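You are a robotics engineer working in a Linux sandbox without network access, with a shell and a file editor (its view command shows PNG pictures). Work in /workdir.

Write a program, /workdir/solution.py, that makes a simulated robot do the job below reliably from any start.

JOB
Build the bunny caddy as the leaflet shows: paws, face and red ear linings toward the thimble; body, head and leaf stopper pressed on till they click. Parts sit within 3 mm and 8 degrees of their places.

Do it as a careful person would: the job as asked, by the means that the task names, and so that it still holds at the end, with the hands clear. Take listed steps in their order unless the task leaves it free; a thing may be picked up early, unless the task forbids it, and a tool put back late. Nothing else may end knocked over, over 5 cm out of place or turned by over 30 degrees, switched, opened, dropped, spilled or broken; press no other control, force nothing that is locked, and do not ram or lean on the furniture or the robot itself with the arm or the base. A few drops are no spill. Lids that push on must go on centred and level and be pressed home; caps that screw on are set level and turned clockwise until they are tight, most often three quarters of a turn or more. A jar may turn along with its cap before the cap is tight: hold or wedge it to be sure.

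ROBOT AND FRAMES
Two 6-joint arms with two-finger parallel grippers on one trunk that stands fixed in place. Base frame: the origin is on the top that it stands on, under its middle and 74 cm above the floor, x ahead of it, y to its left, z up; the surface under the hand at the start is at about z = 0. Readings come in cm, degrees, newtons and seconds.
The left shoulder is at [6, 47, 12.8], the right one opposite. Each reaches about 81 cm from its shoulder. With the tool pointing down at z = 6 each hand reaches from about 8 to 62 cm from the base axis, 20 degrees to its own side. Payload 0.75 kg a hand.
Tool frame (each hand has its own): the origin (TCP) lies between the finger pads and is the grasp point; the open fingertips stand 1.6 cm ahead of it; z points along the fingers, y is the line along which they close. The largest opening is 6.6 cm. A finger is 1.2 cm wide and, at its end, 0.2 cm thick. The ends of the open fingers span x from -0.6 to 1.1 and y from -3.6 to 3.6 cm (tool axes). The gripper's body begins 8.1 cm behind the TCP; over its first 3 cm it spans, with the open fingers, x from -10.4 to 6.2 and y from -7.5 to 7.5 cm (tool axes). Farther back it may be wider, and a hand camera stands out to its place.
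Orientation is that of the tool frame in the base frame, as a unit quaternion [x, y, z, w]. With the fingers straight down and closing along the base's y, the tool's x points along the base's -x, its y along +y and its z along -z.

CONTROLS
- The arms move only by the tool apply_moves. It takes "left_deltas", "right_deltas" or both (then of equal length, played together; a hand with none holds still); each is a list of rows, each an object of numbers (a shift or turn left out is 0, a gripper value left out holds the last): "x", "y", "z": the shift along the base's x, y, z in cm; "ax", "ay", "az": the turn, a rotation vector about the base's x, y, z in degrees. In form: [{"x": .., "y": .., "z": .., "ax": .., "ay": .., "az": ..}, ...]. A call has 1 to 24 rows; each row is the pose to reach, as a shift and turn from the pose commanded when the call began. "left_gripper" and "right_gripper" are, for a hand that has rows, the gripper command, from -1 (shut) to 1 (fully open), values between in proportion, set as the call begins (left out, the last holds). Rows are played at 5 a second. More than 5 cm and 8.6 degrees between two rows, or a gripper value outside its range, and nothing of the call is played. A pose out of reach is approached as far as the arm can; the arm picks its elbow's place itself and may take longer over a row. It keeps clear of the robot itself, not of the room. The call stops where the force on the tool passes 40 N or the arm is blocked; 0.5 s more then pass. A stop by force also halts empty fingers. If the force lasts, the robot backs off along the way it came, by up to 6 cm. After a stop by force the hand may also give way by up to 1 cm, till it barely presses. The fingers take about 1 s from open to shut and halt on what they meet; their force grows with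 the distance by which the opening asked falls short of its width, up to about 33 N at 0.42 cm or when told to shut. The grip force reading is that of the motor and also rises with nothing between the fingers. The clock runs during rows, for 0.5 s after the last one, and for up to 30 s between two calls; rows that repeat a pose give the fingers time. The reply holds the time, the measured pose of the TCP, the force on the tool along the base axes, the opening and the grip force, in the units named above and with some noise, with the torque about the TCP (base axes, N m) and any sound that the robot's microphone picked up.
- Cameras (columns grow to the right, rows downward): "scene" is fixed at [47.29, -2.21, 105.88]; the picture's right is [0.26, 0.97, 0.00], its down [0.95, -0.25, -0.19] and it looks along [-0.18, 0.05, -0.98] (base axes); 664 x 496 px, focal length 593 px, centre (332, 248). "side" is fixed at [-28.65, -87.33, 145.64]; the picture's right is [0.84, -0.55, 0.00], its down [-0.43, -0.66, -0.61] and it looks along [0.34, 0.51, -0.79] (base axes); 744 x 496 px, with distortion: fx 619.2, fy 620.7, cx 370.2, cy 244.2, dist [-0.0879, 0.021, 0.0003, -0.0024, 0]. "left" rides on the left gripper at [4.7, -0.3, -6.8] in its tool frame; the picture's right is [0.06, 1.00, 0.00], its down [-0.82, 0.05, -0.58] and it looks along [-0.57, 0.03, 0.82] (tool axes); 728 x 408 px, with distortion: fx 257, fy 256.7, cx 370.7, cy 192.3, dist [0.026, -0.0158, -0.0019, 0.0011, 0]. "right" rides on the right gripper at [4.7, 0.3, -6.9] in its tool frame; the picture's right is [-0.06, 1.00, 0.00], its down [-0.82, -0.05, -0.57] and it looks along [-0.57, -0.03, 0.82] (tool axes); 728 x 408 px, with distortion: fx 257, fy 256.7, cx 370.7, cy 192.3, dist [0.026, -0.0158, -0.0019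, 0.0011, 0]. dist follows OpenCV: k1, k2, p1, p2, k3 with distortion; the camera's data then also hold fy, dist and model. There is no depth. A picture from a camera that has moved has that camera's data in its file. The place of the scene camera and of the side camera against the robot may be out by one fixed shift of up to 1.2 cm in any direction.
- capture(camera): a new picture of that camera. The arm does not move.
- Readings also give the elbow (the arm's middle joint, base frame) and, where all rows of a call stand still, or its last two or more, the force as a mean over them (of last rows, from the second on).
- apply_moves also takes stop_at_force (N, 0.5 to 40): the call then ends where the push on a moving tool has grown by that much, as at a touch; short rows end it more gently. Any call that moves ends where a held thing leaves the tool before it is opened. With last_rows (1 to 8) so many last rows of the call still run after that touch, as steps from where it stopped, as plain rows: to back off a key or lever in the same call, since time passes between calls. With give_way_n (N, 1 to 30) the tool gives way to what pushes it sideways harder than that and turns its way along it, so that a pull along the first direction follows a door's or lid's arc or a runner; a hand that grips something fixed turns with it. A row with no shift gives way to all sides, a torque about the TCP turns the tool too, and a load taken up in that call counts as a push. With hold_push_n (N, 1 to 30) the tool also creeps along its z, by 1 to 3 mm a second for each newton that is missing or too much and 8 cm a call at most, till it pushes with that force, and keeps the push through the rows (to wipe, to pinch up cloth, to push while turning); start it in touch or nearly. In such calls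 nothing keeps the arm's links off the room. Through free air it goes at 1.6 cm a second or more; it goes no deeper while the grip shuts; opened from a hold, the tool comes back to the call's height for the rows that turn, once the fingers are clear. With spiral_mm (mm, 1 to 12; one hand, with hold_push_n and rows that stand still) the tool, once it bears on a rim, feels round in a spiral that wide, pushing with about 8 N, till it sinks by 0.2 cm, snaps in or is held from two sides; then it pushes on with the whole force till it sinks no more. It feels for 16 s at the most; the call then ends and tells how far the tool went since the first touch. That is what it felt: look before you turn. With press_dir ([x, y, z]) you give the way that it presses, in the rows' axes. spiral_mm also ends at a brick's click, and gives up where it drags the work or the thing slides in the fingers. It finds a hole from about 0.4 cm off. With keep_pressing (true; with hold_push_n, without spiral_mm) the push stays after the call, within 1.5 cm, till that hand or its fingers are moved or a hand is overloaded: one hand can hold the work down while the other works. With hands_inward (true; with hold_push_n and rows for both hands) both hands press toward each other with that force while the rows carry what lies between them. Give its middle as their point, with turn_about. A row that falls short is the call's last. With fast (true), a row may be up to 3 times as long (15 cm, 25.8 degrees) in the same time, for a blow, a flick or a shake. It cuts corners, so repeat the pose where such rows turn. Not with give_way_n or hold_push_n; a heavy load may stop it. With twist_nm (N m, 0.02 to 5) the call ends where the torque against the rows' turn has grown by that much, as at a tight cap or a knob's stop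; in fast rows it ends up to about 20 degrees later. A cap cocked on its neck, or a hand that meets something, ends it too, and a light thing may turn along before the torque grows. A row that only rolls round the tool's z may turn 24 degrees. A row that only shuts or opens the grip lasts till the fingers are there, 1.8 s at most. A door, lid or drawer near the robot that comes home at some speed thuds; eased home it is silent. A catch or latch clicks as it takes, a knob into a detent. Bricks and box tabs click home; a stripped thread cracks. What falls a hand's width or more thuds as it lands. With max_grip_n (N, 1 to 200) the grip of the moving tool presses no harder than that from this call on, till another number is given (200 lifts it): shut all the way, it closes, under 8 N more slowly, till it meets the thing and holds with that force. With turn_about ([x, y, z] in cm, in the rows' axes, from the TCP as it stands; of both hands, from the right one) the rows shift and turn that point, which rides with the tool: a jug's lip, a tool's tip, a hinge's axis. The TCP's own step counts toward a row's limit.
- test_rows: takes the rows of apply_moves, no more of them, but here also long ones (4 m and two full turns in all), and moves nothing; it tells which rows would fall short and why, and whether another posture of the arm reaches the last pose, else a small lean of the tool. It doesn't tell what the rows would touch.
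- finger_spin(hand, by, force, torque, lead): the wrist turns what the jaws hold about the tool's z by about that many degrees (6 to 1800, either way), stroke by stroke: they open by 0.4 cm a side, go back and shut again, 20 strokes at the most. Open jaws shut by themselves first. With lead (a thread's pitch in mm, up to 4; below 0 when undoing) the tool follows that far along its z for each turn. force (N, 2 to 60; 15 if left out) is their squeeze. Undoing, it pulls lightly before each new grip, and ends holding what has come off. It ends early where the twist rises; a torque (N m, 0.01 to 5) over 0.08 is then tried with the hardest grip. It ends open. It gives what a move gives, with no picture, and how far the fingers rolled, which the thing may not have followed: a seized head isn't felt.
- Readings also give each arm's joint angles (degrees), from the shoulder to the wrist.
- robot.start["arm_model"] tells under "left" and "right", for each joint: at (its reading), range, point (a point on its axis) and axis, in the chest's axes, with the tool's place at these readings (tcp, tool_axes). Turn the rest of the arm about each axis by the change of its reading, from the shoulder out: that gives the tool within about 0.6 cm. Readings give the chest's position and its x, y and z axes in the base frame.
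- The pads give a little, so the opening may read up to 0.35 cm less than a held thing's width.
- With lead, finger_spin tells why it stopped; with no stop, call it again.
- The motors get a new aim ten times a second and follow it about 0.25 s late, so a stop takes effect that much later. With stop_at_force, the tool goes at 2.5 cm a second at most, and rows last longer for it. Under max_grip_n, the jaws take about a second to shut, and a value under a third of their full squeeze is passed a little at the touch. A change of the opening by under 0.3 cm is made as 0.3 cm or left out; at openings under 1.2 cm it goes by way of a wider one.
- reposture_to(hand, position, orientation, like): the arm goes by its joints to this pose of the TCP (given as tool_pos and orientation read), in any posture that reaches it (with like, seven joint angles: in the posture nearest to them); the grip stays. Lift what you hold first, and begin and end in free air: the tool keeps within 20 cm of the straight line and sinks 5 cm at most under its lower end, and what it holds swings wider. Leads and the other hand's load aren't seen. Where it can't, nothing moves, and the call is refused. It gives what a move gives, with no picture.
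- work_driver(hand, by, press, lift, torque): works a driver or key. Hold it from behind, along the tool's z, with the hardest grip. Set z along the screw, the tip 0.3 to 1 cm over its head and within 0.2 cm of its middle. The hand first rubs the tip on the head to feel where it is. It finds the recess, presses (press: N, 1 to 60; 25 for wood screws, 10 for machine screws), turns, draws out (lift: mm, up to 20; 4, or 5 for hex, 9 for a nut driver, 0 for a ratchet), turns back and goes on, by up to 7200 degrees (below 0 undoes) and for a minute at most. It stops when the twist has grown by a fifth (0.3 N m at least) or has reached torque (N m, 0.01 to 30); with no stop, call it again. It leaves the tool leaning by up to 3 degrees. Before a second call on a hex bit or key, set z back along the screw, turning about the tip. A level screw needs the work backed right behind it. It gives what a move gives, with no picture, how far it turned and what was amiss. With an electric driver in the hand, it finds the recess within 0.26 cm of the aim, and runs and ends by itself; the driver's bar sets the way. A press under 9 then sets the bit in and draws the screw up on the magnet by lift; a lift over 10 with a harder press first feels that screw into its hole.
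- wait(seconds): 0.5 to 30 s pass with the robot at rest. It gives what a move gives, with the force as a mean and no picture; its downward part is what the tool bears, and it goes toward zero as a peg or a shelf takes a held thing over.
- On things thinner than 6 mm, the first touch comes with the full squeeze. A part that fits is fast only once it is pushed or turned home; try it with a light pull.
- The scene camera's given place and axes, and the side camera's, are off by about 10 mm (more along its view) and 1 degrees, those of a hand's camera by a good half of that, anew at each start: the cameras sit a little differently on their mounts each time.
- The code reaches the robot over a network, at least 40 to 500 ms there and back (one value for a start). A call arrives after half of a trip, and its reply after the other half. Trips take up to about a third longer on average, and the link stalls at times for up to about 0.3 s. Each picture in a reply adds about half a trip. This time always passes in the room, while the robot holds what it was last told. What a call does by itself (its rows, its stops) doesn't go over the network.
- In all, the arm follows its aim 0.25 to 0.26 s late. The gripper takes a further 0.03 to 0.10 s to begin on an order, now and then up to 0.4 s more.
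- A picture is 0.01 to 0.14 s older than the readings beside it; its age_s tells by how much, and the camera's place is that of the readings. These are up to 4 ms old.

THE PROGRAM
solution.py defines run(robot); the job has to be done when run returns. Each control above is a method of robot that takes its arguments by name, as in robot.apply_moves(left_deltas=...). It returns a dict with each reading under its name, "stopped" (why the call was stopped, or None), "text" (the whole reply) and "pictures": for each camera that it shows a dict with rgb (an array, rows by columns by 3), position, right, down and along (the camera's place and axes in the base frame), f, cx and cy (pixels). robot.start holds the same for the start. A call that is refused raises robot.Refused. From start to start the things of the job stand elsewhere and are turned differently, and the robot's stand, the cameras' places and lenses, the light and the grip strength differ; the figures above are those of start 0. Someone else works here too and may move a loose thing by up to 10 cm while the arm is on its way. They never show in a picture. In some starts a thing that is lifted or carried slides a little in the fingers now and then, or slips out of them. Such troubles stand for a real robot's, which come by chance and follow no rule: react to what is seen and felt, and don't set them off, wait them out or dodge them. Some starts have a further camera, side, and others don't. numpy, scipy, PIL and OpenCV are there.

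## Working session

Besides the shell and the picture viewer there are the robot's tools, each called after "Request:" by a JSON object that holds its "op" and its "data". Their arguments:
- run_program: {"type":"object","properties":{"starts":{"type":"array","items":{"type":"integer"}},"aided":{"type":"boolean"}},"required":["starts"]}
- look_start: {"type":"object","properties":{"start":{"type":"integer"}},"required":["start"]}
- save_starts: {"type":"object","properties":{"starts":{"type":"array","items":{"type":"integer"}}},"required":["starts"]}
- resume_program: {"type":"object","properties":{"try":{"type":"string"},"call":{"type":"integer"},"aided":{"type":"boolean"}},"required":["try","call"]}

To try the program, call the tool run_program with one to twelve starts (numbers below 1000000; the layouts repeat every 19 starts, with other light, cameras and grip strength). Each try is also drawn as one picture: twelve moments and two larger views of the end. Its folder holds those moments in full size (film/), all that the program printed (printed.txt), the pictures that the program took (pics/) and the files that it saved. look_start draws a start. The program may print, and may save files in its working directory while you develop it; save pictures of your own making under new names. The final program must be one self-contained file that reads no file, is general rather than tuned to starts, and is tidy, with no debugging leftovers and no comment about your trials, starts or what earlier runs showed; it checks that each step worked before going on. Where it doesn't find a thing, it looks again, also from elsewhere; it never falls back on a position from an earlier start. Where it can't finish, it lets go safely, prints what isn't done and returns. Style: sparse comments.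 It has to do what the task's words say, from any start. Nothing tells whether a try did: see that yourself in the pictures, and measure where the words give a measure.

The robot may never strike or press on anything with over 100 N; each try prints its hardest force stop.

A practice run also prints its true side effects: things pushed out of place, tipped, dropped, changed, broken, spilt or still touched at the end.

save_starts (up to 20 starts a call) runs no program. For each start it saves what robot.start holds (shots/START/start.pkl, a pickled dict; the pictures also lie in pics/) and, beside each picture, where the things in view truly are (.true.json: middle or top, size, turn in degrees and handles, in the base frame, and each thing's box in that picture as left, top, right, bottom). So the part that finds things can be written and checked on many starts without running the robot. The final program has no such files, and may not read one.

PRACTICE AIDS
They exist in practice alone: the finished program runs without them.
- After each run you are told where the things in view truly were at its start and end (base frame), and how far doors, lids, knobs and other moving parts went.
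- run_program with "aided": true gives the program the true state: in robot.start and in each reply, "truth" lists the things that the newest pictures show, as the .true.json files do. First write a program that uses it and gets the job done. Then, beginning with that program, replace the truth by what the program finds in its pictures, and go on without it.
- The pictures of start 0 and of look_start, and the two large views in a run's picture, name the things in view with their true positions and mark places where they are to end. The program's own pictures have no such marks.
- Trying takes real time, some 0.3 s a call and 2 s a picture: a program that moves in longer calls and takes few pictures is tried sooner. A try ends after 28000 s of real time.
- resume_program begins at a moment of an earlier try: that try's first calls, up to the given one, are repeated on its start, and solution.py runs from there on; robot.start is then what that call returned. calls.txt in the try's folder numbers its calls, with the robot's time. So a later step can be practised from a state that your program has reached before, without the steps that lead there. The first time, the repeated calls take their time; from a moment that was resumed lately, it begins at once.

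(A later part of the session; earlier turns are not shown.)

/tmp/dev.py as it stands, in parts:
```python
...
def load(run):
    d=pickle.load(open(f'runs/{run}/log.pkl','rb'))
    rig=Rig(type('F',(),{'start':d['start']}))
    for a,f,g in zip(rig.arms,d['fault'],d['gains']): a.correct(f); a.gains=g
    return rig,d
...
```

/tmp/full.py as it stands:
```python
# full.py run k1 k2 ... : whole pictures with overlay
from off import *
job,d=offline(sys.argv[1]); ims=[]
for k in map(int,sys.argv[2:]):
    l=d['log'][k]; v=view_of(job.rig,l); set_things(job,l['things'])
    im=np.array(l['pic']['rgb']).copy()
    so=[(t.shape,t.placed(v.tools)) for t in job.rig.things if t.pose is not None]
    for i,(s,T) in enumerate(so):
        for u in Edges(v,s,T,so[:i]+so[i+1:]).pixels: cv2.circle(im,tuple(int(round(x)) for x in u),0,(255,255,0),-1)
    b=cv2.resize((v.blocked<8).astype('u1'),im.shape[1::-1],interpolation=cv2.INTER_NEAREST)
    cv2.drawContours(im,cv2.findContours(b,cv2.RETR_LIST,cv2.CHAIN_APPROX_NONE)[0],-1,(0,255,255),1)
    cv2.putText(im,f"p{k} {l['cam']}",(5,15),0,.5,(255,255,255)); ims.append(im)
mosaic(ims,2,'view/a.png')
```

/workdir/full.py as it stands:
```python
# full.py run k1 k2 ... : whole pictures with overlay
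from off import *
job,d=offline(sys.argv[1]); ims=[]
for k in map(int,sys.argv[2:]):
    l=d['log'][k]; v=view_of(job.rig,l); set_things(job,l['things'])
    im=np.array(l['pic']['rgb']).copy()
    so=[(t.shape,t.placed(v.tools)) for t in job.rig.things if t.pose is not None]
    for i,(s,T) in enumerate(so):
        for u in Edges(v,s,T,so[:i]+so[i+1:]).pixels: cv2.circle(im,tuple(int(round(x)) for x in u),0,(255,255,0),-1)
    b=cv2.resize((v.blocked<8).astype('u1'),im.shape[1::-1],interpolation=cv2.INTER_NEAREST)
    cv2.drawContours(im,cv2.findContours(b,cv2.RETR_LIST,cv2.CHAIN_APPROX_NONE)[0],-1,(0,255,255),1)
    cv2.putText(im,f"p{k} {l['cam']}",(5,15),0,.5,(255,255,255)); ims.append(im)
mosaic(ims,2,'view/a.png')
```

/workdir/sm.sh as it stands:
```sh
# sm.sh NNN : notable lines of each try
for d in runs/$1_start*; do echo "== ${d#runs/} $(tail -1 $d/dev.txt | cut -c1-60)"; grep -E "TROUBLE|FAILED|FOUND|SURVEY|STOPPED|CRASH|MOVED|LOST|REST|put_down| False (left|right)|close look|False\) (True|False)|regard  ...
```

Request:
{"op": "run_program", "data": {"starts": [16,17,18,19,21,22,27,31,32], "aided": true}}

```text
start 16: the program ran to its end; ended at 765 s after 425 calls; force stops 0; side effects: none; picture: runs/019_start16/film.png
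truly, at the start (base frame, cm): caddy base middle [28.9, -8.4, 3.7], turned -84.0 degrees; bunny collar middle [30.3, 21.5, 1.3], turned -85.0 degrees; wooden ear middle [38.6, 25.2, 4.4], turned -85.0 degrees; wooden ear middle [39.1, 18.2, 4.4], turned -85.0 degrees; pincushion middle [42.3, -49.9, 2.6], turned 40.0 degrees; wooden spool middle [42.6, -15.8, 2.1], turned 57.0 degrees; thimble middle [48.9, -44.6, 1.1], turned 141.0 degrees; carrot needle tube middle [25.4, -39.6, 4.0], turned -75.0 degrees; bunny body middle [46.8, 12.2, 2.0], turned 16.0 degrees; bunny head middle [15.8, 33.2, 2.4], turned -70.0 degrees; leaf stopper middle [16.4, -35.4, 0.8], turned 169.0 degrees; bunny parts board middle [31.9, 21.1, 1.1], turned -85.0 degrees; caddy notions parts board middle [29.6, -38.8, 1.2], turned -87.0 degrees
truly, at the end (base frame, cm): caddy base middle [28.9, -8.2, 3.7], turned -84.0 degrees; bunny collar middle [30.7, -8.0, 9.0], turned 168.0 degrees; wooden ear middle [38.6, 25.2, 4.4], turned -85.0 degrees; wooden ear middle [39.1, 18.2, 4.4], turned -85.0 degrees; pincushion middle [42.3, -49.9, 2.6], turned 40.0 degrees; wooden spool middle [42.6, -15.8, 2.1], turned 57.0 degrees; thimble middle [48.9, -44.6, 1.1], turned 141.0 degrees; carrot needle tube middle [25.4, -39.6, 4.0], turned -75.0 degrees; bunny body middle [31.2, -8.0, 6.5], turned -84.0 degrees; bunny head middle [16.1, 33.7, 2.4], turned -71.0 degrees; leaf stopper middle [16.4, -35.4, 0.8], turned 169.0 degrees; caddy notions parts board middle [29.6, -38.8, 1.2], turned -87.0 degrees; bunny parts board middle [31.9, 21.1, 1.1], turned -85.0 degrees; doll quilt middle [34.1, -63.2, 1.9], its own corners [[31.7, -67.5, 0.1], [25.2, -62.1, 0.1], [47.2, -63.3, 0.1], [42.4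, -74.7, 0.1]], 26% lying open
Stopped: gave up on the head: the fingers did not close on the head
done 2 calls 425 pics 79

start 17: the program ran to its end; ended at 2029 s after 1065 calls; force stops 0; side effects: none; picture: runs/019_start17/film.png
truly, at the start (base frame, cm): caddy base middle [34.8, 3.7, 3.7], turned -93.0 degrees; bunny collar middle [30.5, 33.2, 1.3], turned -86.0 degrees; wooden ear middle [38.8, 36.8, 4.4], turned -86.0 degrees; wooden ear middle [39.3, 29.8, 4.4], turned -86.0 degrees; pincushion middle [21.7, -18.4, 2.6], turned 13.0 degrees; wooden spool middle [49.3, -22.4, 2.1], turned -76.0 degrees; thimble middle [23.4, -40.9, 1.1], turned -60.0 degrees; carrot needle tube middle [22.3, -3.7, 3.2], turned 99.0 degrees; bunny body middle [19.0, 14.2, 2.0], turned -84.0 degrees; bunny head middle [42.3, 15.7, 2.2], turned -16.0 degrees; leaf stopper middle [43.4, -17.7, 1.6], turned 31.0 degrees; caddy notions parts board middle [33.6, -26.5, 1.2], turned -90.0 degrees; leaflet middle [59.1, 4.9, 13.3], turned -92.0 degrees; bunny parts board middle [32.0, 32.8, 1.1], turned -86.0 degrees
truly, at the end (base frame, cm): caddy base middle [34.3, 2.9, 3.7], turned -98.0 degrees; bunny collar middle [36.0, 2.7, 9.0], turned 166.0 degrees; wooden ear middle [36.3, 4.6, 16.1], turned -97.0 degrees; wooden ear middle [35.8, 0.7, 16.1], turned -98.0 degrees; pincushion middle [34.0, 10.2, 3.6], turned -143.0 degrees; wooden spool middle [35.5, -4.7, 4.4], turned 57.0 degrees; thimble middle [29.9, 2.2, 3.4], turned 50.0 degrees; carrot needle tube middle [29.8, -3.7, 3.9], turned -76.0 degrees; bunny body middle [36.5, 2.6, 6.5], turned -97.0 degrees; bunny head middle [36.0, 2.7, 11.8], turned -98.0 degrees; leaf stopper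 middle [29.8, -3.7, 7.9], turned 129.0 degrees; bunny parts board middle [32.0, 32.8, 1.1], turned -86.0 degrees; doll quilt middle [34.1, -53.2, 1.9], its own corners [[31.7, -57.5, 0.1], [25.2, -52.1, 0.1], [47.2, -53.3, 0.1], [42.4, -64.7, 0.1]], 26% lying open; caddy notions parts board middle [33.5, -26.5, 1.2], turned -90.0 degrees
done 10 calls 1065 pics 206

start 18: the program ran to its end; ended at 1451 s after 819 calls; force stops 0; side effects: none; picture: runs/019_start18/film.png
truly, at the start (base frame, cm): caddy base middle [31.3, 0.6, 3.7], turned -94.0 degrees; bunny collar middle [33.7, 30.1, 1.3], turned -74.0 degrees; wooden ear middle [41.1, 35.3, 4.4], turned -74.0 degrees; wooden ear middle [43.0, 28.6, 4.4], turned -74.0 degrees; pincushion middle [17.9, -29.6, 2.5], turned -10.0 degrees; wooden spool middle [46.5, -22.2, 2.1], turned -84.0 degrees; thimble middle [38.8, -19.3, 1.9], turned -89.0 degrees; carrot needle tube middle [16.8, -5.0, 3.2], turned -85.0 degrees; bunny body middle [28.6, 24.4, 2.8], turned -57.0 degrees; bunny head middle [24.8, 37.4, 3.2], turned 36.0 degrees; leaf stopper middle [16.1, -15.8, 0.8], turned 92.0 degrees; bunny parts board middle [35.3, 30.1, 1.1], turned -74.0 degrees; caddy notions parts board middle [30.1, -29.4, 1.2], turned -88.0 degrees; leaflet middle [61.6, -0.9, 13.3], turned -89.0 degrees
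truly, at the end (base frame, cm): caddy base middle [30.9, -0.1, 3.7], turned -98.0 degrees; bunny collar middle [32.7, -0.3, 9.0], turned 58.0 degrees; wooden ear middle [33.0, 1.7, 16.1], turned -97.0 degrees; wooden ear middle [32.4, -2.2, 16.2], turned -97.0 degrees; pincushion middle [30.7, 7.1, 3.6], turned 180.0 degrees; wooden spool middle [32.1, -7.7, 4.4], turned 172.0 degrees; thimble middle [26.6, -0.6, 3.4], turned 149.0 degrees; carrot needle tube middle [26.4, -6.7, 3.9], turned -112.0 degrees; bunny body middle [33.2, -0.4, 6.5], turned -99.0 degrees; bunny head middle [32.7, -0.3, 11.8], turned -97.0 degrees; leaf stopper middle [26.4, -6.7, 7.9], turned 58.0 degrees; caddy notions parts board middle [30.1, -29.4, 1.2], turned -88.0 degrees; doll quilt middle [34.1, -53.2, 1.9], its own corners [[31.7, -57.5, 0.1], [25.2, -52.1, 0.1], [47.3, -53.2, 0.1], [42.5, -64.7, 0.1]], 26% lying open; bunny parts board middle [35.4, 30.1, 1.1], turned -74.0 degrees
done 10 calls 819 pics 139

start 19: the program ran to its end; ended at 1189 s after 706 calls; force stops 0; side effects: none; picture: runs/019_start19/film.png
truly, at the start (base frame, cm): caddy base middle [29.5, -3.6, 3.7], turned -82.0 degrees; bunny collar middle [35.2, 24.5, 1.3], turned -86.0 degrees; wooden ear middle [43.4, 28.1, 4.4], turned -86.0 degrees; wooden ear middle [43.9, 21.1, 4.4], turned -86.0 degrees; pincushion middle [26.7, -42.3, 2.8], turned -33.0 degrees; wooden spool middle [50.2, -29.3, 1.6], turned -82.0 degrees; thimble middle [44.6, -16.2, 1.1], turned 95.0 degrees; carrot needle tube middle [20.7, -34.9, 1.1], turned 84.0 degrees; bunny body middle [29.4, 38.5, 2.0], turned 149.0 degrees; bunny head middle [16.9, 22.7, 2.4], turned -77.0 degrees; leaf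 stopper middle [48.6, -11.2, 0.8], turned 72.0 degrees; bunny parts board middle [36.7, 24.1, 1.1], turned -86.0 degrees; caddy notions parts board middle [36.0, -31.6, 1.2], turned -92.0 degrees; leaflet middle [62.3, -3.1, 13.3], turned -88.0 degrees
truly, at the end (base frame, cm): caddy base middle [29.6, -3.7, 3.7], turned -81.0 degrees; bunny collar middle [31.3, -3.4, 9.0], turned -125.0 degrees; wooden ear middle [31.6, -5.4, 16.1], turned -83.0 degrees; wooden ear middle [31.2, -1.5, 16.1], turned -82.0 degrees; pincushion middle [27.4, 3.3, 3.6], turned 117.0 degrees; wooden spool middle [32.9, -10.6, 4.4], turned 155.0 degrees; thimble middle [25.6, -5.6, 3.4], turned 59.0 degrees; carrot needle tube middle [27.1, -11.3, 3.9], turned -139.0 degrees; bunny body middle [31.9, -3.4, 6.5], turned -82.0 degrees; bunny head middle [31.4, -3.4, 11.8], turned -83.0 degrees; leaf stopper middle [27.1, -11.3, 7.9], turned -108.0 degrees; caddy notions parts board middle [36.0, -31.6, 1.2], turned -92.0 degrees; doll quilt middle [33.5, -57.7, 1.6], its own corners [[31.5, -61.9, 0.1], [25.2, -57.1, 0.1], [47.3, -57.8, 0.1], [42.4, -69.7, 0.1]], 27% lying open; bunny parts board middle [36.6, 24.0, 1.1], turned -86.0 degrees
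done 10 calls 706 pics 120

start 21: the program ran to its end; ended at 1868 s after 996 calls; force stops 0; side effects: none; picture: runs/019_start21/film.png
truly, at the start (base frame, cm): caddy base middle [31.7, 0.5, 3.7], turned -102.0 degrees; bunny collar middle [33.3, 30.8, 1.3], turned -89.0 degrees; wooden ear middle [41.7, 33.9, 4.4], turned -89.0 degrees; wooden ear middle [41.8, 26.9, 4.4], turned -89.0 degrees; pincushion middle [43.3, -16.1, 2.8], turned -8.0 degrees; wooden spool middle [33.4, -42.7, 2.1], turned 134.0 degrees; thimble middle [47.9, -1.1, 1.1], turned -61.0 degrees; carrot needle tube middle [13.4, -7.7, 3.2], turned 70.0 degrees; bunny body middle [36.5, 17.9, 2.8], turned -9.0 degrees; bunny head middle [38.3, 41.2, 3.2], turned -2.0 degrees; leaf stopper middle [41.9, -35.0, 1.6], turned -93.0 degrees; caddy notions parts board middle [33.6, -26.5, 1.2], turned -90.0 degrees; bunny parts board middle [34.8, 30.3, 1.1], turned -89.0 degrees; leaflet middle [61.3, 4.0, 13.3], turned -91.0 degrees; doll quilt middle [34.1, -53.2, 1.9], its own corners [[31.7, -57.5, 0.1], [25.2, -52.1, 0.1], [47.2, -53.3, 0.1], [42.4, -64.7, 0.1]], 26% lying open
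truly, at the end (base frame, cm): caddy base middle [31.3, -0.9, 3.7], turned -108.0 degrees; bunny collar middle [33.0, -1.4, 9.0], turned -152.0 degrees; wooden ear middle [32.5, -3.4, 16.2], turned -112.0 degrees; wooden ear middle [34.0, 0.3, 16.1], turned -111.0 degrees; pincushion middle [32.5, 6.3, 3.6], turned -99.0 degrees; wooden spool middle [31.1, -8.7, 4.4], turned 71.0 degrees; thimble middle [26.9, -0.8, 3.4], turned -172.0 degrees; carrot needle tube middle [25.6, -6.6, 3.9], turned 162.0 degrees; bunny body middle [33.5, -1.7, 6.5], turned -110.0 degrees; bunny head middle [33.0, -1.5, 11.8], turned -112.0 degrees; leaf stopper middle [25.6, -6.6, 7.9], turned 175.0 degrees; bunny parts board middle [34.5, 30.4, 1.1], turned -89.0 degrees; doll quilt middle [34.1, -53.2, 1.9], its own corners [[31.7, -57.5, 0.1], [25.2, -52.1, 0.1], [47.3, -53.3, 0.1], [42.4, -64.7, 0.1]], 26% lying open; caddy notions parts board middle [33.6, -26.5, 1.2], turned -90.0 degrees
done 8 calls 996 pics 197

start 22: the program ran to its end; ended at 1551 s after 869 calls; force stops 0; side effects: none; picture: runs/019_start22/film.png
truly, at the start (base frame, cm): caddy base middle [34.5, 2.6, 3.7], turned -84.0 degrees; bunny collar middle [32.5, 33.5, 1.3], turned -103.0 degrees; wooden ear middle [41.5, 34.5, 4.4], turned -103.0 degrees; wooden ear middle [39.9, 27.7, 4.4], turned -103.0 degrees; pincushion middle [20.9, -37.8, 2.8], turned -162.0 degrees; wooden spool middle [15.3, -22.3, 1.6], turned -90.0 degrees; thimble middle [27.1, -15.5, 1.9], turned 39.0 degrees; carrot needle tube middle [56.8, -26.1, 3.2], turned -161.0 degrees; bunny body middle [37.8, 42.4, 2.8], turned -35.0 degrees; bunny head middle [21.1, -4.2, 2.4], turned -37.0 degrees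; leaf stopper middle [37.9, -33.2, 1.6], turned 107.0 degrees; bunny parts board middle [33.9, 32.7, 1.1], turned -103.0 degrees; caddy notions parts board middle [29.9, -25.5, 1.2], turned -85.0 degrees; leaflet middle [59.9, 2.3, 13.3], turned -89.0 degrees; doll quilt middle [34.1, -53.2, 1.9], its own corners [[31.7, -57.5, 0.1], [25.2, -52.1, 0.1], [47.3, -53.2, 0.1], [42.5, -64.7, 0.1]], 26% lying open
truly, at the end (base frame, cm): caddy base middle [34.1, 2.4, 3.7], turned -86.0 degrees; bunny collar middle [35.9, 2.6, 9.0], turned -137.0 degrees; wooden ear middle [35.8, 4.5, 16.1], turned -87.0 degrees; wooden ear middle [36.0, 0.5, 16.1], turned -88.0 degrees; pincushion middle [32.4, 9.6, 3.6], turned -50.0 degrees; wooden spool middle [36.8, -4.9, 4.4], turned 70.0 degrees; thimble middle [30.0, 0.8, 3.4], turned 52.0 degrees; carrot needle tube middle [31.0, -5.0, 3.9], turned -87.0 degrees; bunny body middle [36.4, 2.5, 6.5], turned -88.0 degrees; bunny head middle [35.9, 2.5, 11.8], turned -88.0 degrees; leaf stopper middle [31.0, -5.0, 7.9], turned -156.0 degrees; bunny parts board middle [33.6, 32.8, 1.1], turned -103.0 degrees; doll quilt middle [34.1, -53.2, 1.9], its own corners [[31.7, -57.5, 0.1], [25.2, -52.1, 0.1], [47.3, -53.2, 0.1], [42.5, -64.7, 0.1]], 26% lying open; caddy notions parts board middle [29.9, -25.5, 1.2], turned -85.0 degrees
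done 10 calls 869 pics 175

start 27: the program ran to its end; ended at 1824 s after 1065 calls; force stops 0; side effects: dq top was pushed out of place; dq top is still touched; picture: runs/019_start27/film.png
truly, at the start (base frame, cm): caddy base middle [26.7, 8.9, 3.7], turned -98.0 degrees; bunny collar middle [27.1, 36.0, 1.3], turned -90.0 degrees; wooden ear middle [35.6, 39.0, 4.4], turned -90.0 degrees; wooden ear middle [35.6, 32.0, 4.4], turned -90.0 degrees; pincushion middle [24.7, -36.4, 2.0], turned 25.0 degrees; wooden spool middle [42.0, -24.3, 2.1], turned 68.0 degrees; thimble middle [35.8, -31.2, 1.9], turned -34.0 degrees; carrot needle tube middle [18.2, -4.6, 1.1], turned -167.0 degrees; bunny body middle [23.0, 53.4, 2.0], turned 104.0 degrees; bunny head middle [41.5, 21.0, 2.4], turned -9.0 degrees; leaf stopper middle [14.9, -2.7, 0.8], turned -177.0 degrees; caddy notions parts board middle [26.7, -20.2, 1.2], turned -92.0 degrees; leaflet middle [56.9, 10.7, 13.3], turned -88.0 degrees; bunny parts board middle [28.6, 35.5, 1.1], turned -90.0 degrees
truly, at the end (base frame, cm): caddy base middle [26.3, 8.1, 3.7], turned -101.0 degrees; bunny collar middle [28.1, 7.8, 9.0], turned -166.0 degrees; wooden ear middle [27.9, 5.8, 16.1], turned -102.0 degrees; wooden ear middle [28.6, 9.6, 16.1], turned -100.0 degrees; pincushion middle [26.6, 15.3, 3.6], turned 51.0 degrees; wooden spool middle [27.1, 0.3, 4.4], turned 1.0 degrees; thimble middle [22.0, 7.6, 3.4], turned -164.0 degrees; carrot needle tube middle [21.4, 1.6, 3.9], turned -150.0 degrees; bunny body middle [28.6, 7.6, 6.5], turned -102.0 degrees; bunny head middle [28.1, 7.7, 11.8], turned -101.0 degrees; leaf stopper middle [21.4, 1.6, 7.9], turned 112.0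 degrees; bunny parts board middle [28.3, 35.5, 1.1], turned -90.0 degrees; doll quilt middle [18.8, -34.9, 1.7], its own corners [[13.5, -40.0, 0.1], [21.4, -25.3, 0.9], [23.7, -40.3, 0.1], [21.4, -35.0, 0.1]], 21% lying open; caddy notions parts board middle [26.7, -20.2, 1.2], turned -92.0 degrees
done 10 calls 1065 pics 192

start 31: the program ran to its end; ended at 1712 s after 868 calls; force stops 0; side effects: none; picture: runs/019_start31/film.png
truly, at the start (base frame, cm): caddy base middle [32.6, -8.0, 3.7], turned -90.0 degrees; bunny collar middle [30.7, 18.2, 1.3], turned -98.0 degrees; wooden ear middle [39.6, 20.0, 4.4], turned -98.0 degrees; wooden ear middle [38.5, 13.0, 4.4], turned -98.0 degrees; pincushion middle [19.3, -15.0, 2.0], turned 21.0 degrees; wooden spool middle [32.1, -22.9, 2.1], turned -96.0 degrees; thimble middle [42.1, -23.1, 1.1], turned 45.0 degrees; carrot needle tube middle [41.0, -49.8, 4.0], turned 147.0 degrees; bunny body middle [19.6, 3.8, 2.1], turned -137.0 degrees; bunny head middle [37.7, 35.0, 2.4], turned -161.0 degrees; leaf stopper middle [49.2, -8.4, 0.8], turned 6.0 degrees; bunny parts board middle [32.1, 17.5, 1.1], turned -98.0 degrees; caddy notions parts board middle [34.6, -39.8, 1.2], turned -90.0 degrees; leaflet middle [61.6, -11.9, 13.3], turned -89.0 degrees
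truly, at the end (base frame, cm): caddy base middle [32.7, -7.8, 3.7], turned -89.0 degrees; bunny collar middle [34.5, -7.8, 9.0], turned 139.0 degrees; wooden ear middle [34.4, -5.9, 16.2], turned -87.0 degrees; wooden ear middle [34.3, -9.8, 16.1], turned -87.0 degrees; pincushion middle [31.4, -0.7, 3.6], turned -33.0 degrees; wooden spool middle [35.0, -15.1, 4.4], turned 7.0 degrees; thimble middle [28.6, -9.1, 3.4], turned 176.0 degrees; carrot needle tube middle [29.2, -15.0, 3.9], turned 39.0 degrees; bunny body middle [35.0, -7.8, 6.5], turned -86.0 degrees; bunny head middle [34.5, -7.8, 11.8], turned -88.0 degrees; leaf stopper middle [29.2, -15.0, 7.9], turned 165.0 degrees; caddy notions parts board middle [34.6, -39.8, 1.2], turned -90.0 degrees; bunny parts board middle [32.0, 17.7, 1.1], turned -98.0 degrees; doll quilt middle [34.1, -63.2, 1.9], its own corners [[31.7, -67.5, 0.1], [25.2, -62.1, 0.1], [47.2, -63.3, 0.1], [42.4, -74.7, 0.1]], 26% lying open
done 10 calls 868 pics 146

start 32: the program ran to its end; ended at 1438 s after 847 calls; force stops 0; side effects: none; picture: runs/019_start32/film.png
truly, at the start (base frame, cm): caddy base middle [36.1, 8.8, 3.7], turned -98.0 degrees; bunny collar middle [31.1, 39.0, 1.3], turned -108.0 degrees; wooden ear middle [40.1, 39.2, 4.4], turned -108.0 degrees; wooden ear middle [37.9, 32.5, 4.4], turned -108.0 degrees; pincushion middle [35.2, -11.9, 2.8], turned 100.0 degrees; wooden spool middle [35.5, -38.3, 2.1], turned 172.0 degrees; thimble middle [18.7, -14.6, 1.1], turned 12.0 degrees; carrot needle tube middle [25.8, -24.3, 4.0], turned -148.0 degrees; bunny body middle [21.3, 37.2, 2.8], turned 55.0 degrees; bunny head middle [22.0, 9.9, 2.4], turned 107.0 degrees;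 leaf stopper middle [49.2, -25.8, 0.8], turned -100.0 degrees; caddy notions parts board middle [35.7, -18.7, 1.2], turned -89.0 degrees; bunny parts board middle [32.3, 38.0, 1.1], turned -108.0 degrees; leaflet middle [61.0, 7.9, 13.3], turned -95.0 degrees; doll quilt middle [34.1, -48.2, 1.9], its own corners [[31.7, -52.5, 0.1], [25.2, -47.1, 0.1], [47.3, -48.2, 0.1], [42.5, -59.7, 0.1]], 26% lying open
truly, at the end (base frame, cm): caddy base middle [35.8, 8.3, 3.7], turned -101.0 degrees; bunny collar middle [37.5, 8.0, 9.0], turned 83.0 degrees; wooden ear middle [37.1, 6.1, 16.1], turned -101.0 degrees; wooden ear middle [37.8, 9.9, 16.1], turned -100.0 degrees; pincushion middle [35.9, 15.6, 3.6], turned 45.0 degrees; wooden spool middle [36.5, 0.6, 4.4], turned -57.0 degrees; thimble middle [31.4, 8.1, 3.4], turned 31.0 degrees; carrot needle tube middle [30.8, 2.0, 3.9], turned -65.0 degrees; bunny body middle [38.0, 7.9, 6.5], turned -103.0 degrees; bunny head middle [37.5, 8.0, 11.8], turned -101.0 degrees; leaf stopper middle [30.8, 2.0, 7.9], turned -114.0 degrees; bunny parts board middle [32.3, 38.1, 1.1], turned -109.0 degrees; doll quilt middle [34.1, -48.2, 1.9], its own corners [[31.7, -52.5, 0.1], [25.2, -47.1, 0.1], [47.3, -48.2, 0.1], [42.5, -59.7, 0.1]], 26% lying open; caddy notions parts board middle [35.7, -18.7, 1.2], turned -89.0 degrees
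done 10 calls 847 pics 148
```

```bash
cd /workdir && ./sm.sh 019 150 22
```

```text
== 019_start16  418 p79  STOPPED gave up on the head: the fingers did not c
  91 p30  pick body True left REST score -4.3 tilts 51 52 h 1.3 cost 0.63 w 5.38 gap 5.28
 108 p31  put_down body [43.9 -0.6  4.2]
 253 p51  advance TROUBLE the fingers did not close on the head
 269 p56    close look head [16.2 33.7  2.1] 2
 269 p56  FOUND head [16.2 33.7  2.3] tilt 0 ([16.1, 33.7, 2.4], -71.0, 0)
 295 p58  advance TROUBLE the fingers did not close on the head
 313 p63    close look head [16.2 33.7  2.2] 2
 313 p63  FOUND head [16.2 33.7  2.2] tilt 0 ([16.1, 33.7, 2.4], -71.0, 0)
 353 p70    close look head [16.2 33.7  2.4] 2
 353 p70  FOUND head [16.2 33.7  2.3] tilt 0 ([16.1, 33.7, 2.4], -71.0, 0)
 394 p77    close look head [16.2 33.7  2.2] 2
 394 p77  FOUND head [16.2 33.7  2.2] tilt 0 ([16.1, 33.7, 2.4], -71.0, 0)
 418 p79  mount TROUBLE gave up on the head: the fingers did not close on the head
 418 p79  STOPPED gave up on the head: the fingers did not close on the head
== 019_start17 1060 p206 [review] t 2675 cpu 231
  76 p27  SURVEY wrong left ear [ 25.4 -37.4   0.3] tilt 93 ([39.3, 29.8, 4.4], -86.0, 0)
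  93 p29  pick body True left REST score -6.6 tilts 58 45 h 1.9 cost 1.10 w 5.44 gap 5.31
 111 p30  put_down body [18.3  6.   4.2]
 240 p50  pick head False left REST score -2.0 tilts 10 62 h 2.2 cost 0.16 w 5.2 gap 6.55
 240 p50  advance TROUBLE no grip was found for the head
 257 p55    close look head [41.4 16.2  2.3] 2
 257 p55  FOUND head [41.3 16.2  2.4] tilt 130 ([42.3, 15.8, 2.2], -18.0, 131)
 273 p57  pick head True left REST score -2.3 tilts 24 50 h 2.2 cost 0.16 w 5.2 gap 4.87
 288 p58  put_down head [18.4  6.4  2.7]
 294 p60  pick head False left seat score -1.5 tilts 26 36 h 2.2 cost 0.16 w 5.2 gap 6.47
 310 p62  pick head True left REST score -1.0 tilts 33 36 h 2.2 cost 0.16 w 5.2 gap 4.96
 327 p63  put_down head [18.5  6.3  2.3]
 475 p84  advance TROUBLE no grip was found for the left ear
 493 p89    close look left ear [ 22.9 -36.5   0.2] 2
 499 p91    close look left ear [ 22.3 -36.2   0. ] 2
 499 p91  FOUND left ear [ 22.1 -36.    0.6] tilt 89 ([36.5, 1.7, 16.1], -93.0, 21)
 499 p91  advance TROUBLE no grip was found for the left ear
 514 p96    close look left ear [ 25.4 -37.4   0.3] 2
 514 p96  FOUND left ear [ 25.4 -37.3   0.4] tilt 91 ([36.5, 1.7, 16.1], -93.0, 21)
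 529 p101   close look left ear [ 22.9 -23.4   0.1] 2
 529 p101 FOUND left ear [ 22.5 -23.5  -0.5] tilt 79 ([36.5, 1.7, 16.1], -93.0, 21)
 545 p106   close look left ear [ 31.7 -43.6   2.6] 2
== 019_start18  814 p139 [review] t 1972 cpu 71
  95 p30  pick body True left REST score -5.7 tilts 52 52 h 2.6 cost 1.26 w 5.4 gap 5.12
 112 p31  put_down body [15.5  5.   4.1]
 378 p68    regard 1 False 0.29 n 27 d [0. 0. 0. 0. 0. 0.]
== 019_start19  701 p120 [review] t 1585 cpu 74
  88 p29  pick body True left REST score -3.4 tilts 49 52 h 1.3 cost 1.00 w 5.38 gap 5.22
 106 p30  put_down body [43.6 -0.4  4.3]
== 019_start21  989 p197 [review] t 2339 cpu 137
  76 p28  SURVEY missed spool
 209 p49  pick head False left seat score -0.4 tilts 12 12 h 2.2 cost 0.16 w 5.2 gap 6.59
 467 p94    close look spool [ 33.6 -43.7   1.7] 2
 474 p96    close look spool [ 33.7 -42.7   2.2] 2
 474 p96  FOUND spool [ 33.8 -42.6   2.3] tilt 4 ([33.4, -42.7, 2.1], 134.0, 0)
 545 p107 FOUND base [31.29 -0.79 -0.  ]
 545 p107   measure 2 [0.48] n [588] d [0. 0. 0. 0. 0. 0.] BASE MOVED
 552 p109 inspect TROUBLE no free way for the left arm
 552 p109 insert TROUBLE no free way for the left arm
 552 p109 advance TROUBLE no free way for the left arm
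 554 p109 advance TROUBLE no free way for the left arm
 565 p111 confirm TROUBLE the spool is not where it was
 582 p116   close look spool [31.1 -8.5  4.4] 2
 582 p116 FOUND spool [31.1 -8.4  4.5] tilt 4 ([31.1, -8.6, 4.4], 71.0, 0)
 700 p134 pick leaf stopper True right REST score -3.8 tilts 0 5 h 1.715 cost 1.54 w 3.43 gap 3.38
 720 p135 put_down leaf stopper [ 26.9 -19.9   1.8]
 828 p153 inspect left ear False False LOST
 848 p158   close look left ear [33.9  0.4 16.1] 2
 848 p158 FOUND left ear [33.9  0.4 16. ] tilt 20 ([34.0, 0.3, 16.1], -111.0, 21)
 891 p170 inspect left ear False False LOST
 908 p175   close look left ear [ 27.  -11.8   2.6] 2
 917 p177   close look left ear [52.3 12.3  0.5] 2
== 019_start22  864 p175 [review] t 1994 cpu 118
  78 p27    close look thimble [ 26.9 -15.5   2. ] 2
  84 p29    close look thimble [ 26.9 -15.5   2. ] 2
  89 p30  SURVEY missed thimble
 174 p42  confirm TROUBLE the collar is not where it was
 189 p47    close look collar [29.4 39.9  1.3] 2
 189 p47  FOUND collar [29.4 39.9  1.3] tilt 0 ([29.7, 39.8, 1.3], -103.0, 0)
 456 p90    close look thimble [ 26.2 -18.1   0.5] 2
 464 p92    close look thimble [ 27.4 -12.7   2.8] 2
 489 p100   close look thimble [ 26.8 -15.5   1.9] 2
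 514 p109   close look thimble [ 26.9 -15.5   1.9] 2
 520 p111   close look thimble [ 26.8 -15.5   1.9] 2
 527 p113   close look thimble [ 26.8 -15.5   1.8] 2
 533 p115   close look thimble [ 26.8 -15.5   1.8] 2
 533 p115 advance TROUBLE the thimble was not found
 549 p120   close look thimble [ 27.  -15.9   1.5] 2
 555 p122   close look thimble [ 26.9 -15.5   1.9] 2
 575 p129   close look thimble [ 26.9 -15.4   1.3] 2
 575 p129 FOUND thimble [ 26.9 -15.4   1.9] tilt 0 ([27.1, -15.5, 1.9], 39.0, 0)
== 019_start27 1058 p192 [review] t 5367 cpu 150
  99 p30  pick body True left REST score -0.6 tilts 11 11 h 2.6 cost 0.16 w 5.4 gap 5.07
 117 p31  put_down body [11.6 11.4  2. ]
 240 p51  pick head False left seat score -0.3 tilts 0 0 h 2.2 cost 0.16 w 5.2 gap 6.55
 475 p85  advance TROUBLE the fingers did not close on the thimble
 492 p90    close look thimble [ 26.4 -29.5   1.5] 2
 492 p90  FOUND thimble [ 26.4 -29.5   1.9] tilt 0 ([27.2, -29.5, 1.9], -35.0, 0)
 664 p116   regard 1 False 0.01 n 36 d [0. 0. 0. 0. 0. 0.]
 672 p118   regard 3 False 0.02 n 365 d [0. 0. 0. 0. 0. 0.]
 695 p124 FOUND base [25.5   8.06  0.  ]
 695 p124   measure 3 [0.44] n [735] d [0. 0. 0. 0. 0. 0.] BASE MOVED
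 701 p125   regard 1 False 0.02 n 36 d [0. 0. 0. 0. 0. 0.]
 709 p127   regard 3 False 0.04 n 207 d [0. 0. 0. 0. 0. 0.]
 719 p130   regard 3 False 0.09 n 158 d [0. 0. 0. 0. 0. 0.]
 719 p130 INSERT FAILED pincushion
 726 p131   regard 1 False 0.04 n 38 d [0. 0. 0. 0. 0. 0.]
 733 p133   regard 3 False 0.04 n 324 d [0. 0. 0. 0. 0. 0.]
 752 p133 put_down pincushion [ 24.  -36.4   1.6]
 759 p135 confirm TROUBLE the pincushion is not where it was
 774 p140   close look pincushion [ 38.1 -21.6   2.5] 2
 774 p140 FOUND pincushion [ 37.9 -21.8   2.7] tilt 66 ([38.7, -21.8, 2.7], -133.0, 68)
 843 p150 pick carrot True right REST score -1.6 tilts 20 20 h 4.7 cost 0.54 w 2.42 gap 2.29
 858 p151 put_down carrot [ 22.9 -12.6   1.9]
== 019_start31  862 p146 [review] t 2375 cpu 126
  88 p28  pick body True right REST score -5.7 tilts 62 52 h 1.9 cost 0.82 w 5.44 gap 5.3
 106 p29  put_down body [ 28.6 -33.9   5. ]
 330 p65  inspect head (array([ 0.07,  0.83, 14.77,  0.69]), False) False ([34.7, -8.3, 12.6], -89.0, 15)
 760 p129   regard 1 False 0.14 n 40 d [0. 0. 0. 0. 0. 0.]
== 019_start32  841 p148 [review] t 1999 cpu 127
  74 p26  SURVEY missed spool
  91 p28  pick body True left REST score -0.5 tilts 11 11 h 2.6 cost 0.16 w 5.4 gap 5.08
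 109 p29  put_down body [20.8 21.1  2.1]
 246 p49  confirm TROUBLE the head is not where it was
 262 p54    close look head [25.   5.2  2.1] 2
 262 p54  FOUND head [24.9  5.3  2.3] tilt 0 ([24.6, 5.2, 2.4], 109.0, 0)
 559 p107   close look spool [ 35.8 -38.3   2.3] 2
 559 p107 FOUND spool [ 35.7 -38.4   2.3] tilt 0 ([35.5, -38.3, 2.1], 172.0, 0)
```

```bash
cd /workdir && cat t17.py; sed -n '/\[collar\]/,$p' runs/019_start16/dev.txt | head -8 | cut -c1-200; python3 t17.py 019_start16 238 254 | cut -c1-170
```

```text
# t17.py run a b : call trace
import pickle,sys,numpy as np
d=pickle.load(open(f'runs/{sys.argv[1]}/log.pkl','rb'))
for c in d['calls']:
    if int(sys.argv[2])<=c['n']<=int(sys.argv[3]):
        r=c['r']; a=c['a']
        if c['k']=='capture': print(c['n'],'capture',a); continue
        h='left' if 'left_deltas' in a else 'right'
        print(c['n'],h,len(a.get(h+'_deltas',[])),'grip',a.get(h+'_gripper'),r[h+'_tool_pos'],'gap',r[h+'_finger_gap'],r[h+'_finger_force'],'F',r[h+'_force'],r.get('heard') or '',(r['stopped'] or '')[:70])
 228 p49  [collar] t 574 cpu 42
 237 p51    confirm 2 0.40 [-0.04  0.   -0.04 -0.02  0.01  0.02] at [15.9 33.1  2.3] tilt 0 ([15.8, 33.2, 2.4], -70.0, 0)
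 245 p51    servo 4 [-1.75 -0.73  1.96] [ 0.8 -1.2  0.3]
 249 p51    servo 4 [-2.15 -0.86  2.36] [ 0.8 -1.2  0.3]
 253 p51  pick TROUBLE the fingers did not close on the head
 253 p51  advance TROUBLE the fingers did not close on the head
 269 p56    close look head [16.2 33.7  2.1] 2
 269 p56  FOUND head [16.2 33.7  2.3] tilt 0 ([16.1, 33.7, 2.4], -71.0, 0)
238 left 5 grip None [13.65, 32.3, 5.04] gap 6.56 0.0 F [-6.3, -7.8, -1.4]  
239 left 3 grip None [13.68, 32.32, 5.05] gap 6.56 0.0 F [-5.2, -7.9, -2.6]  
240 left 3 grip None [13.69, 32.33, 5.05] gap 6.56 0.1 F [-4.1, -7.6, -2.2]  
241 left 3 grip None [13.7, 32.34, 5.05] gap 6.56 0.1 F [-3.3, -8.1, -1.3]  
242 left 7 grip None [13.72, 32.34, 5.07] gap 6.56 0.1 F [-4.7, -7.7, -1.4]  
243 left 3 grip None [13.73, 32.35, 5.07] gap 6.56 0.1 F [-4.2, -7.2, -1.9]  
244 left 3 grip None [13.73, 32.36, 5.07] gap 6.56 0.1 F [-4.9, -6.7, -0.4]  
245 left 3 grip None [13.73, 32.37, 5.07] gap 6.56 0.0 F [-4.5, -6.1, -2.0]  
246 left 8 grip None [13.74, 32.37, 5.07] gap 6.56 0.1 F [-3.9, -5.6, -2.1]  
247 left 3 grip None [13.74, 32.38, 5.07] gap 6.56 0.1 F [-3.9, -7.1, -1.1]  
248 left 3 grip None [13.74, 32.38, 5.07] gap 6.56 0.0 F [-3.5, -6.4, -1.1]  
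249 left 3 grip None [13.75, 32.39, 5.07] gap 6.56 0.0 F [-3.7, -6.3, -0.9]  
250 left 4 grip -1.0 [13.73, 32.27, 5.21] gap 0.0 23.5 F [0.7, -2.1, -5.9]  
251 left 2 grip None [13.71, 32.22, 5.3] gap 0.0 22.7 F [-1.7, -0.1, -5.8]  
252 left 3 grip -0.5151515151515151 [13.71, 32.12, 5.42] gap 1.6 0.0 F [-2.5, -0.3, -4.7]  
253 left 9 grip None [10.93, 30.86, 8.29] gap 1.6 0.0 F [1.0, -0.8, -8.3]  
254 left 5 grip None [10.92, 30.85, 8.31] gap 1.6 0.1 F [-0.5, -1.7, -0.8]  
```

```bash
cd /workdir && python3 t17.py 019_start16 229 237 | cut -c1-150; python3 - <<'E'
import pickle
d=pickle.load(open('runs/019_start16/log.pkl','rb'))
for c in d['calls']:
    if c['n'] in(235,238,242): print(c['n'],c['r']['left_joint angles'],c['r']['left_elbow'],c['r']['left_orientation'],c['r']['text'][:200].replace('\n','|'))
print([ (j['range']) for j in d['start']['arm_model']['left']['joints']] if 'joints' in d['start']['arm_model']['left'] else d['start']['arm_model']['left'].keys())
E
cat kin.py; python3 full.py 019_start16 49 50; ls runs/019_start16/film
```

```text
229 right 20 grip None [24.94, -37.67, 25.72] gap 6.6 0.0 F [7.3, 4.6, 4.0]  
230 right 3 grip None [24.32, -39.63, 26.64] gap 6.6 0.0 F [7.4, 4.0, 5.1]  
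231 left 14 grip None [15.32, 35.46, 7.55] gap 5.96 0.0 F [5.6, -8.9, -2.8]  
232 left 1 grip None [15.37, 35.42, 7.69] gap 5.96 0.1 F [2.5, -4.9, -4.5]  
233 capture {'camera': 'left'}
234 left 20 grip None [14.4, 31.11, 7.91] gap 5.96 0.0 F [-2.0, -7.6, -4.5]  
235 left 5 grip None [13.35, 32.03, 5.76] gap 5.96 0.2 F [-1.6, -7.8, -3.0]  
236 left 3 grip 1.0 [13.34, 32.05, 5.75] gap 6.56 0.1 F [-1.3, -0.7, 0.4]  
237 capture {'camera': 'left'}
235 [108.9, -2.5, 0.0, 147.7, -37.3, 76.5, 149.0] [4.5, 42.6, 42.99] [-0.135, 0.894, 0.095, 0.417] clock: 477.9|left_tool_pos: [13.35, 32.03, 5.76]|left_orientation: [-0.135, 0.894, 0.095, 0.417]|left_force: [-1.6, -7.8, -3.0]|left_wrist_torque: [0.16, -0.23, 0.0]|left_finger_gap: 5.96|left_finger_
238 [108.0, -3.0, 0.0, 149.3, -38.1, 73.6, 149.5] [4.7, 42.8, 43.12] [-0.134, 0.9, 0.087, 0.406] clock: 481.2|left_tool_pos: [13.65, 32.3, 5.04]|left_orientation: [-0.134, 0.9, 0.087, 0.406]|left_force: [-6.3, -7.8, -1.4]|left_wrist_torque: [0.31, 0.02, 0.27]|left_finger_gap: 6.56|left_finger_for
242 [107.8, -3.2, 0.0, 149.4, -38.2, 73.5, 149.5] [4.69, 42.9, 43.09] [-0.135, 0.899, 0.086, 0.407] clock: 485.1|left_tool_pos: [13.72, 32.34, 5.07]|left_orientation: [-0.135, 0.899, 0.086, 0.407]|left_force: [-4.7, -7.7, -1.4]|left_wrist_torque: [0.28, 0.09, 0.29]|left_finger_gap: 6.56|left_finger_
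dict_keys(['at', 'range', 'point', 'axis', 'slides', 'tcp', 'tool_axes'])
from geo import *


# ---------------------------------------------------------------- kinematics

class Chain:
    """Joints: waist, shoulder, elbow, forearm roll, wrist pitch, tool roll."""

    def __init__(self, model, chest):
        points, at_ = np.array(model['point']), model['at']
        self.side = np.sign(points[1, 1])
        self.signs = np.array([-self.side, 1, 1, -self.side, 1, -self.side])
        self.shoulder = points[1] + np.round(chest, 1)
        self.upper, self.fore = norm(points[3] - points[1]), norm(points[5] - points[3])
        self.hand = norm(model['tcp'] - points[5])
        self.crank = angle(points[3] - points[1], UP) * np.sign(
            (points[3] - points[1]) @ rz(-self.side * at_[0])[:, 0]) - at_[1]

    def forward(self, q):
        """Tool pose, and a point on and the direction of each joint's axis."""
        q = np.asarray(q, float)
        waist = rz(q[..., 0])
        elbow = self.shoulder + self.upper * (waist @ ry(q[..., 1] + self.crank))[..., 2]
        fore = waist @ ry(q[..., 1] + q[..., 2]) @ rz(q[..., 3])
        wrist = elbow + self.fore * fore[..., 2]
        R = fore @ ry(q[..., 4]) @ rz(q[..., 5])
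        shoulder = self.shoulder + 0 * elbow
        points = np.stack([shoulder, shoulder, elbow, wrist, wrist, wrist], -2)
        axes = np.stack([waist[..., 2], waist[..., 1], waist[..., 1], fore[..., 2], fore[..., 1], R[..., 2]], -2)
        return pose(wrist + self.hand * R[..., 2], R), points, axes

    def tool(self, q):
        return self.forward(q)[0]

    def joints(self, T, near=None):
        w = T[..., :3, 3] - self.hand * T[..., :3, 2] - self.shoulder
        a, b = self.upper, self.fore
        bend = np.arccos(np.clip(((w * w).sum(-1) - a * a - b * b) / (2 * a * b), -1, 1))
        lean = np.arctan2(norm(w[..., :2]), w[..., 2]) - np.arctan2(b * np.sin(bend), a + b * np.cos(bend))
        waist = np.degrees(np.arctan2(w[..., 1], w[..., 0]))
        M = np.swapaxes(rz(waist) @ ry(np.degrees(lean + bend)), -1, -2) @ T[..., :3, :3]
        q = np.stack([waist, np.degrees(lean) - self.crank, np.degrees(bend) + self.crank,
                      np.degrees(np.arctan2(M[..., 1, 2], M[..., 0, 2])),
                      np.degrees(np.arccos(np.clip(M[..., 2, 2], -1, 1))),
                      np.degrees(np.arctan2(M[..., 2, 1], -M[..., 2, 0]))], -1)
        if near is not None:
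            q[..., [0, 3, 5]] = near[[0, 3, 5]] + wrap(q - near)[..., [0, 3, 5]]
        return q

    @staticmethod
    def room(q):
        """Degrees to the nearest joint limit or singular posture."""
        low, high = np.array([-150, -75, 24, -165, 12, -171]), np.array([150, 67, 168, 165, 123, 171])
        return np.minimum(q - low, high - q).min(-1)
00_0s.png
01_29s.png
02_54s.png
03_96s.png
04_126s.png
05_167s.png
06_236s.png
07_298s.png
08_368s.png
09_511s.png
10_634s.png
11_765s.png
```

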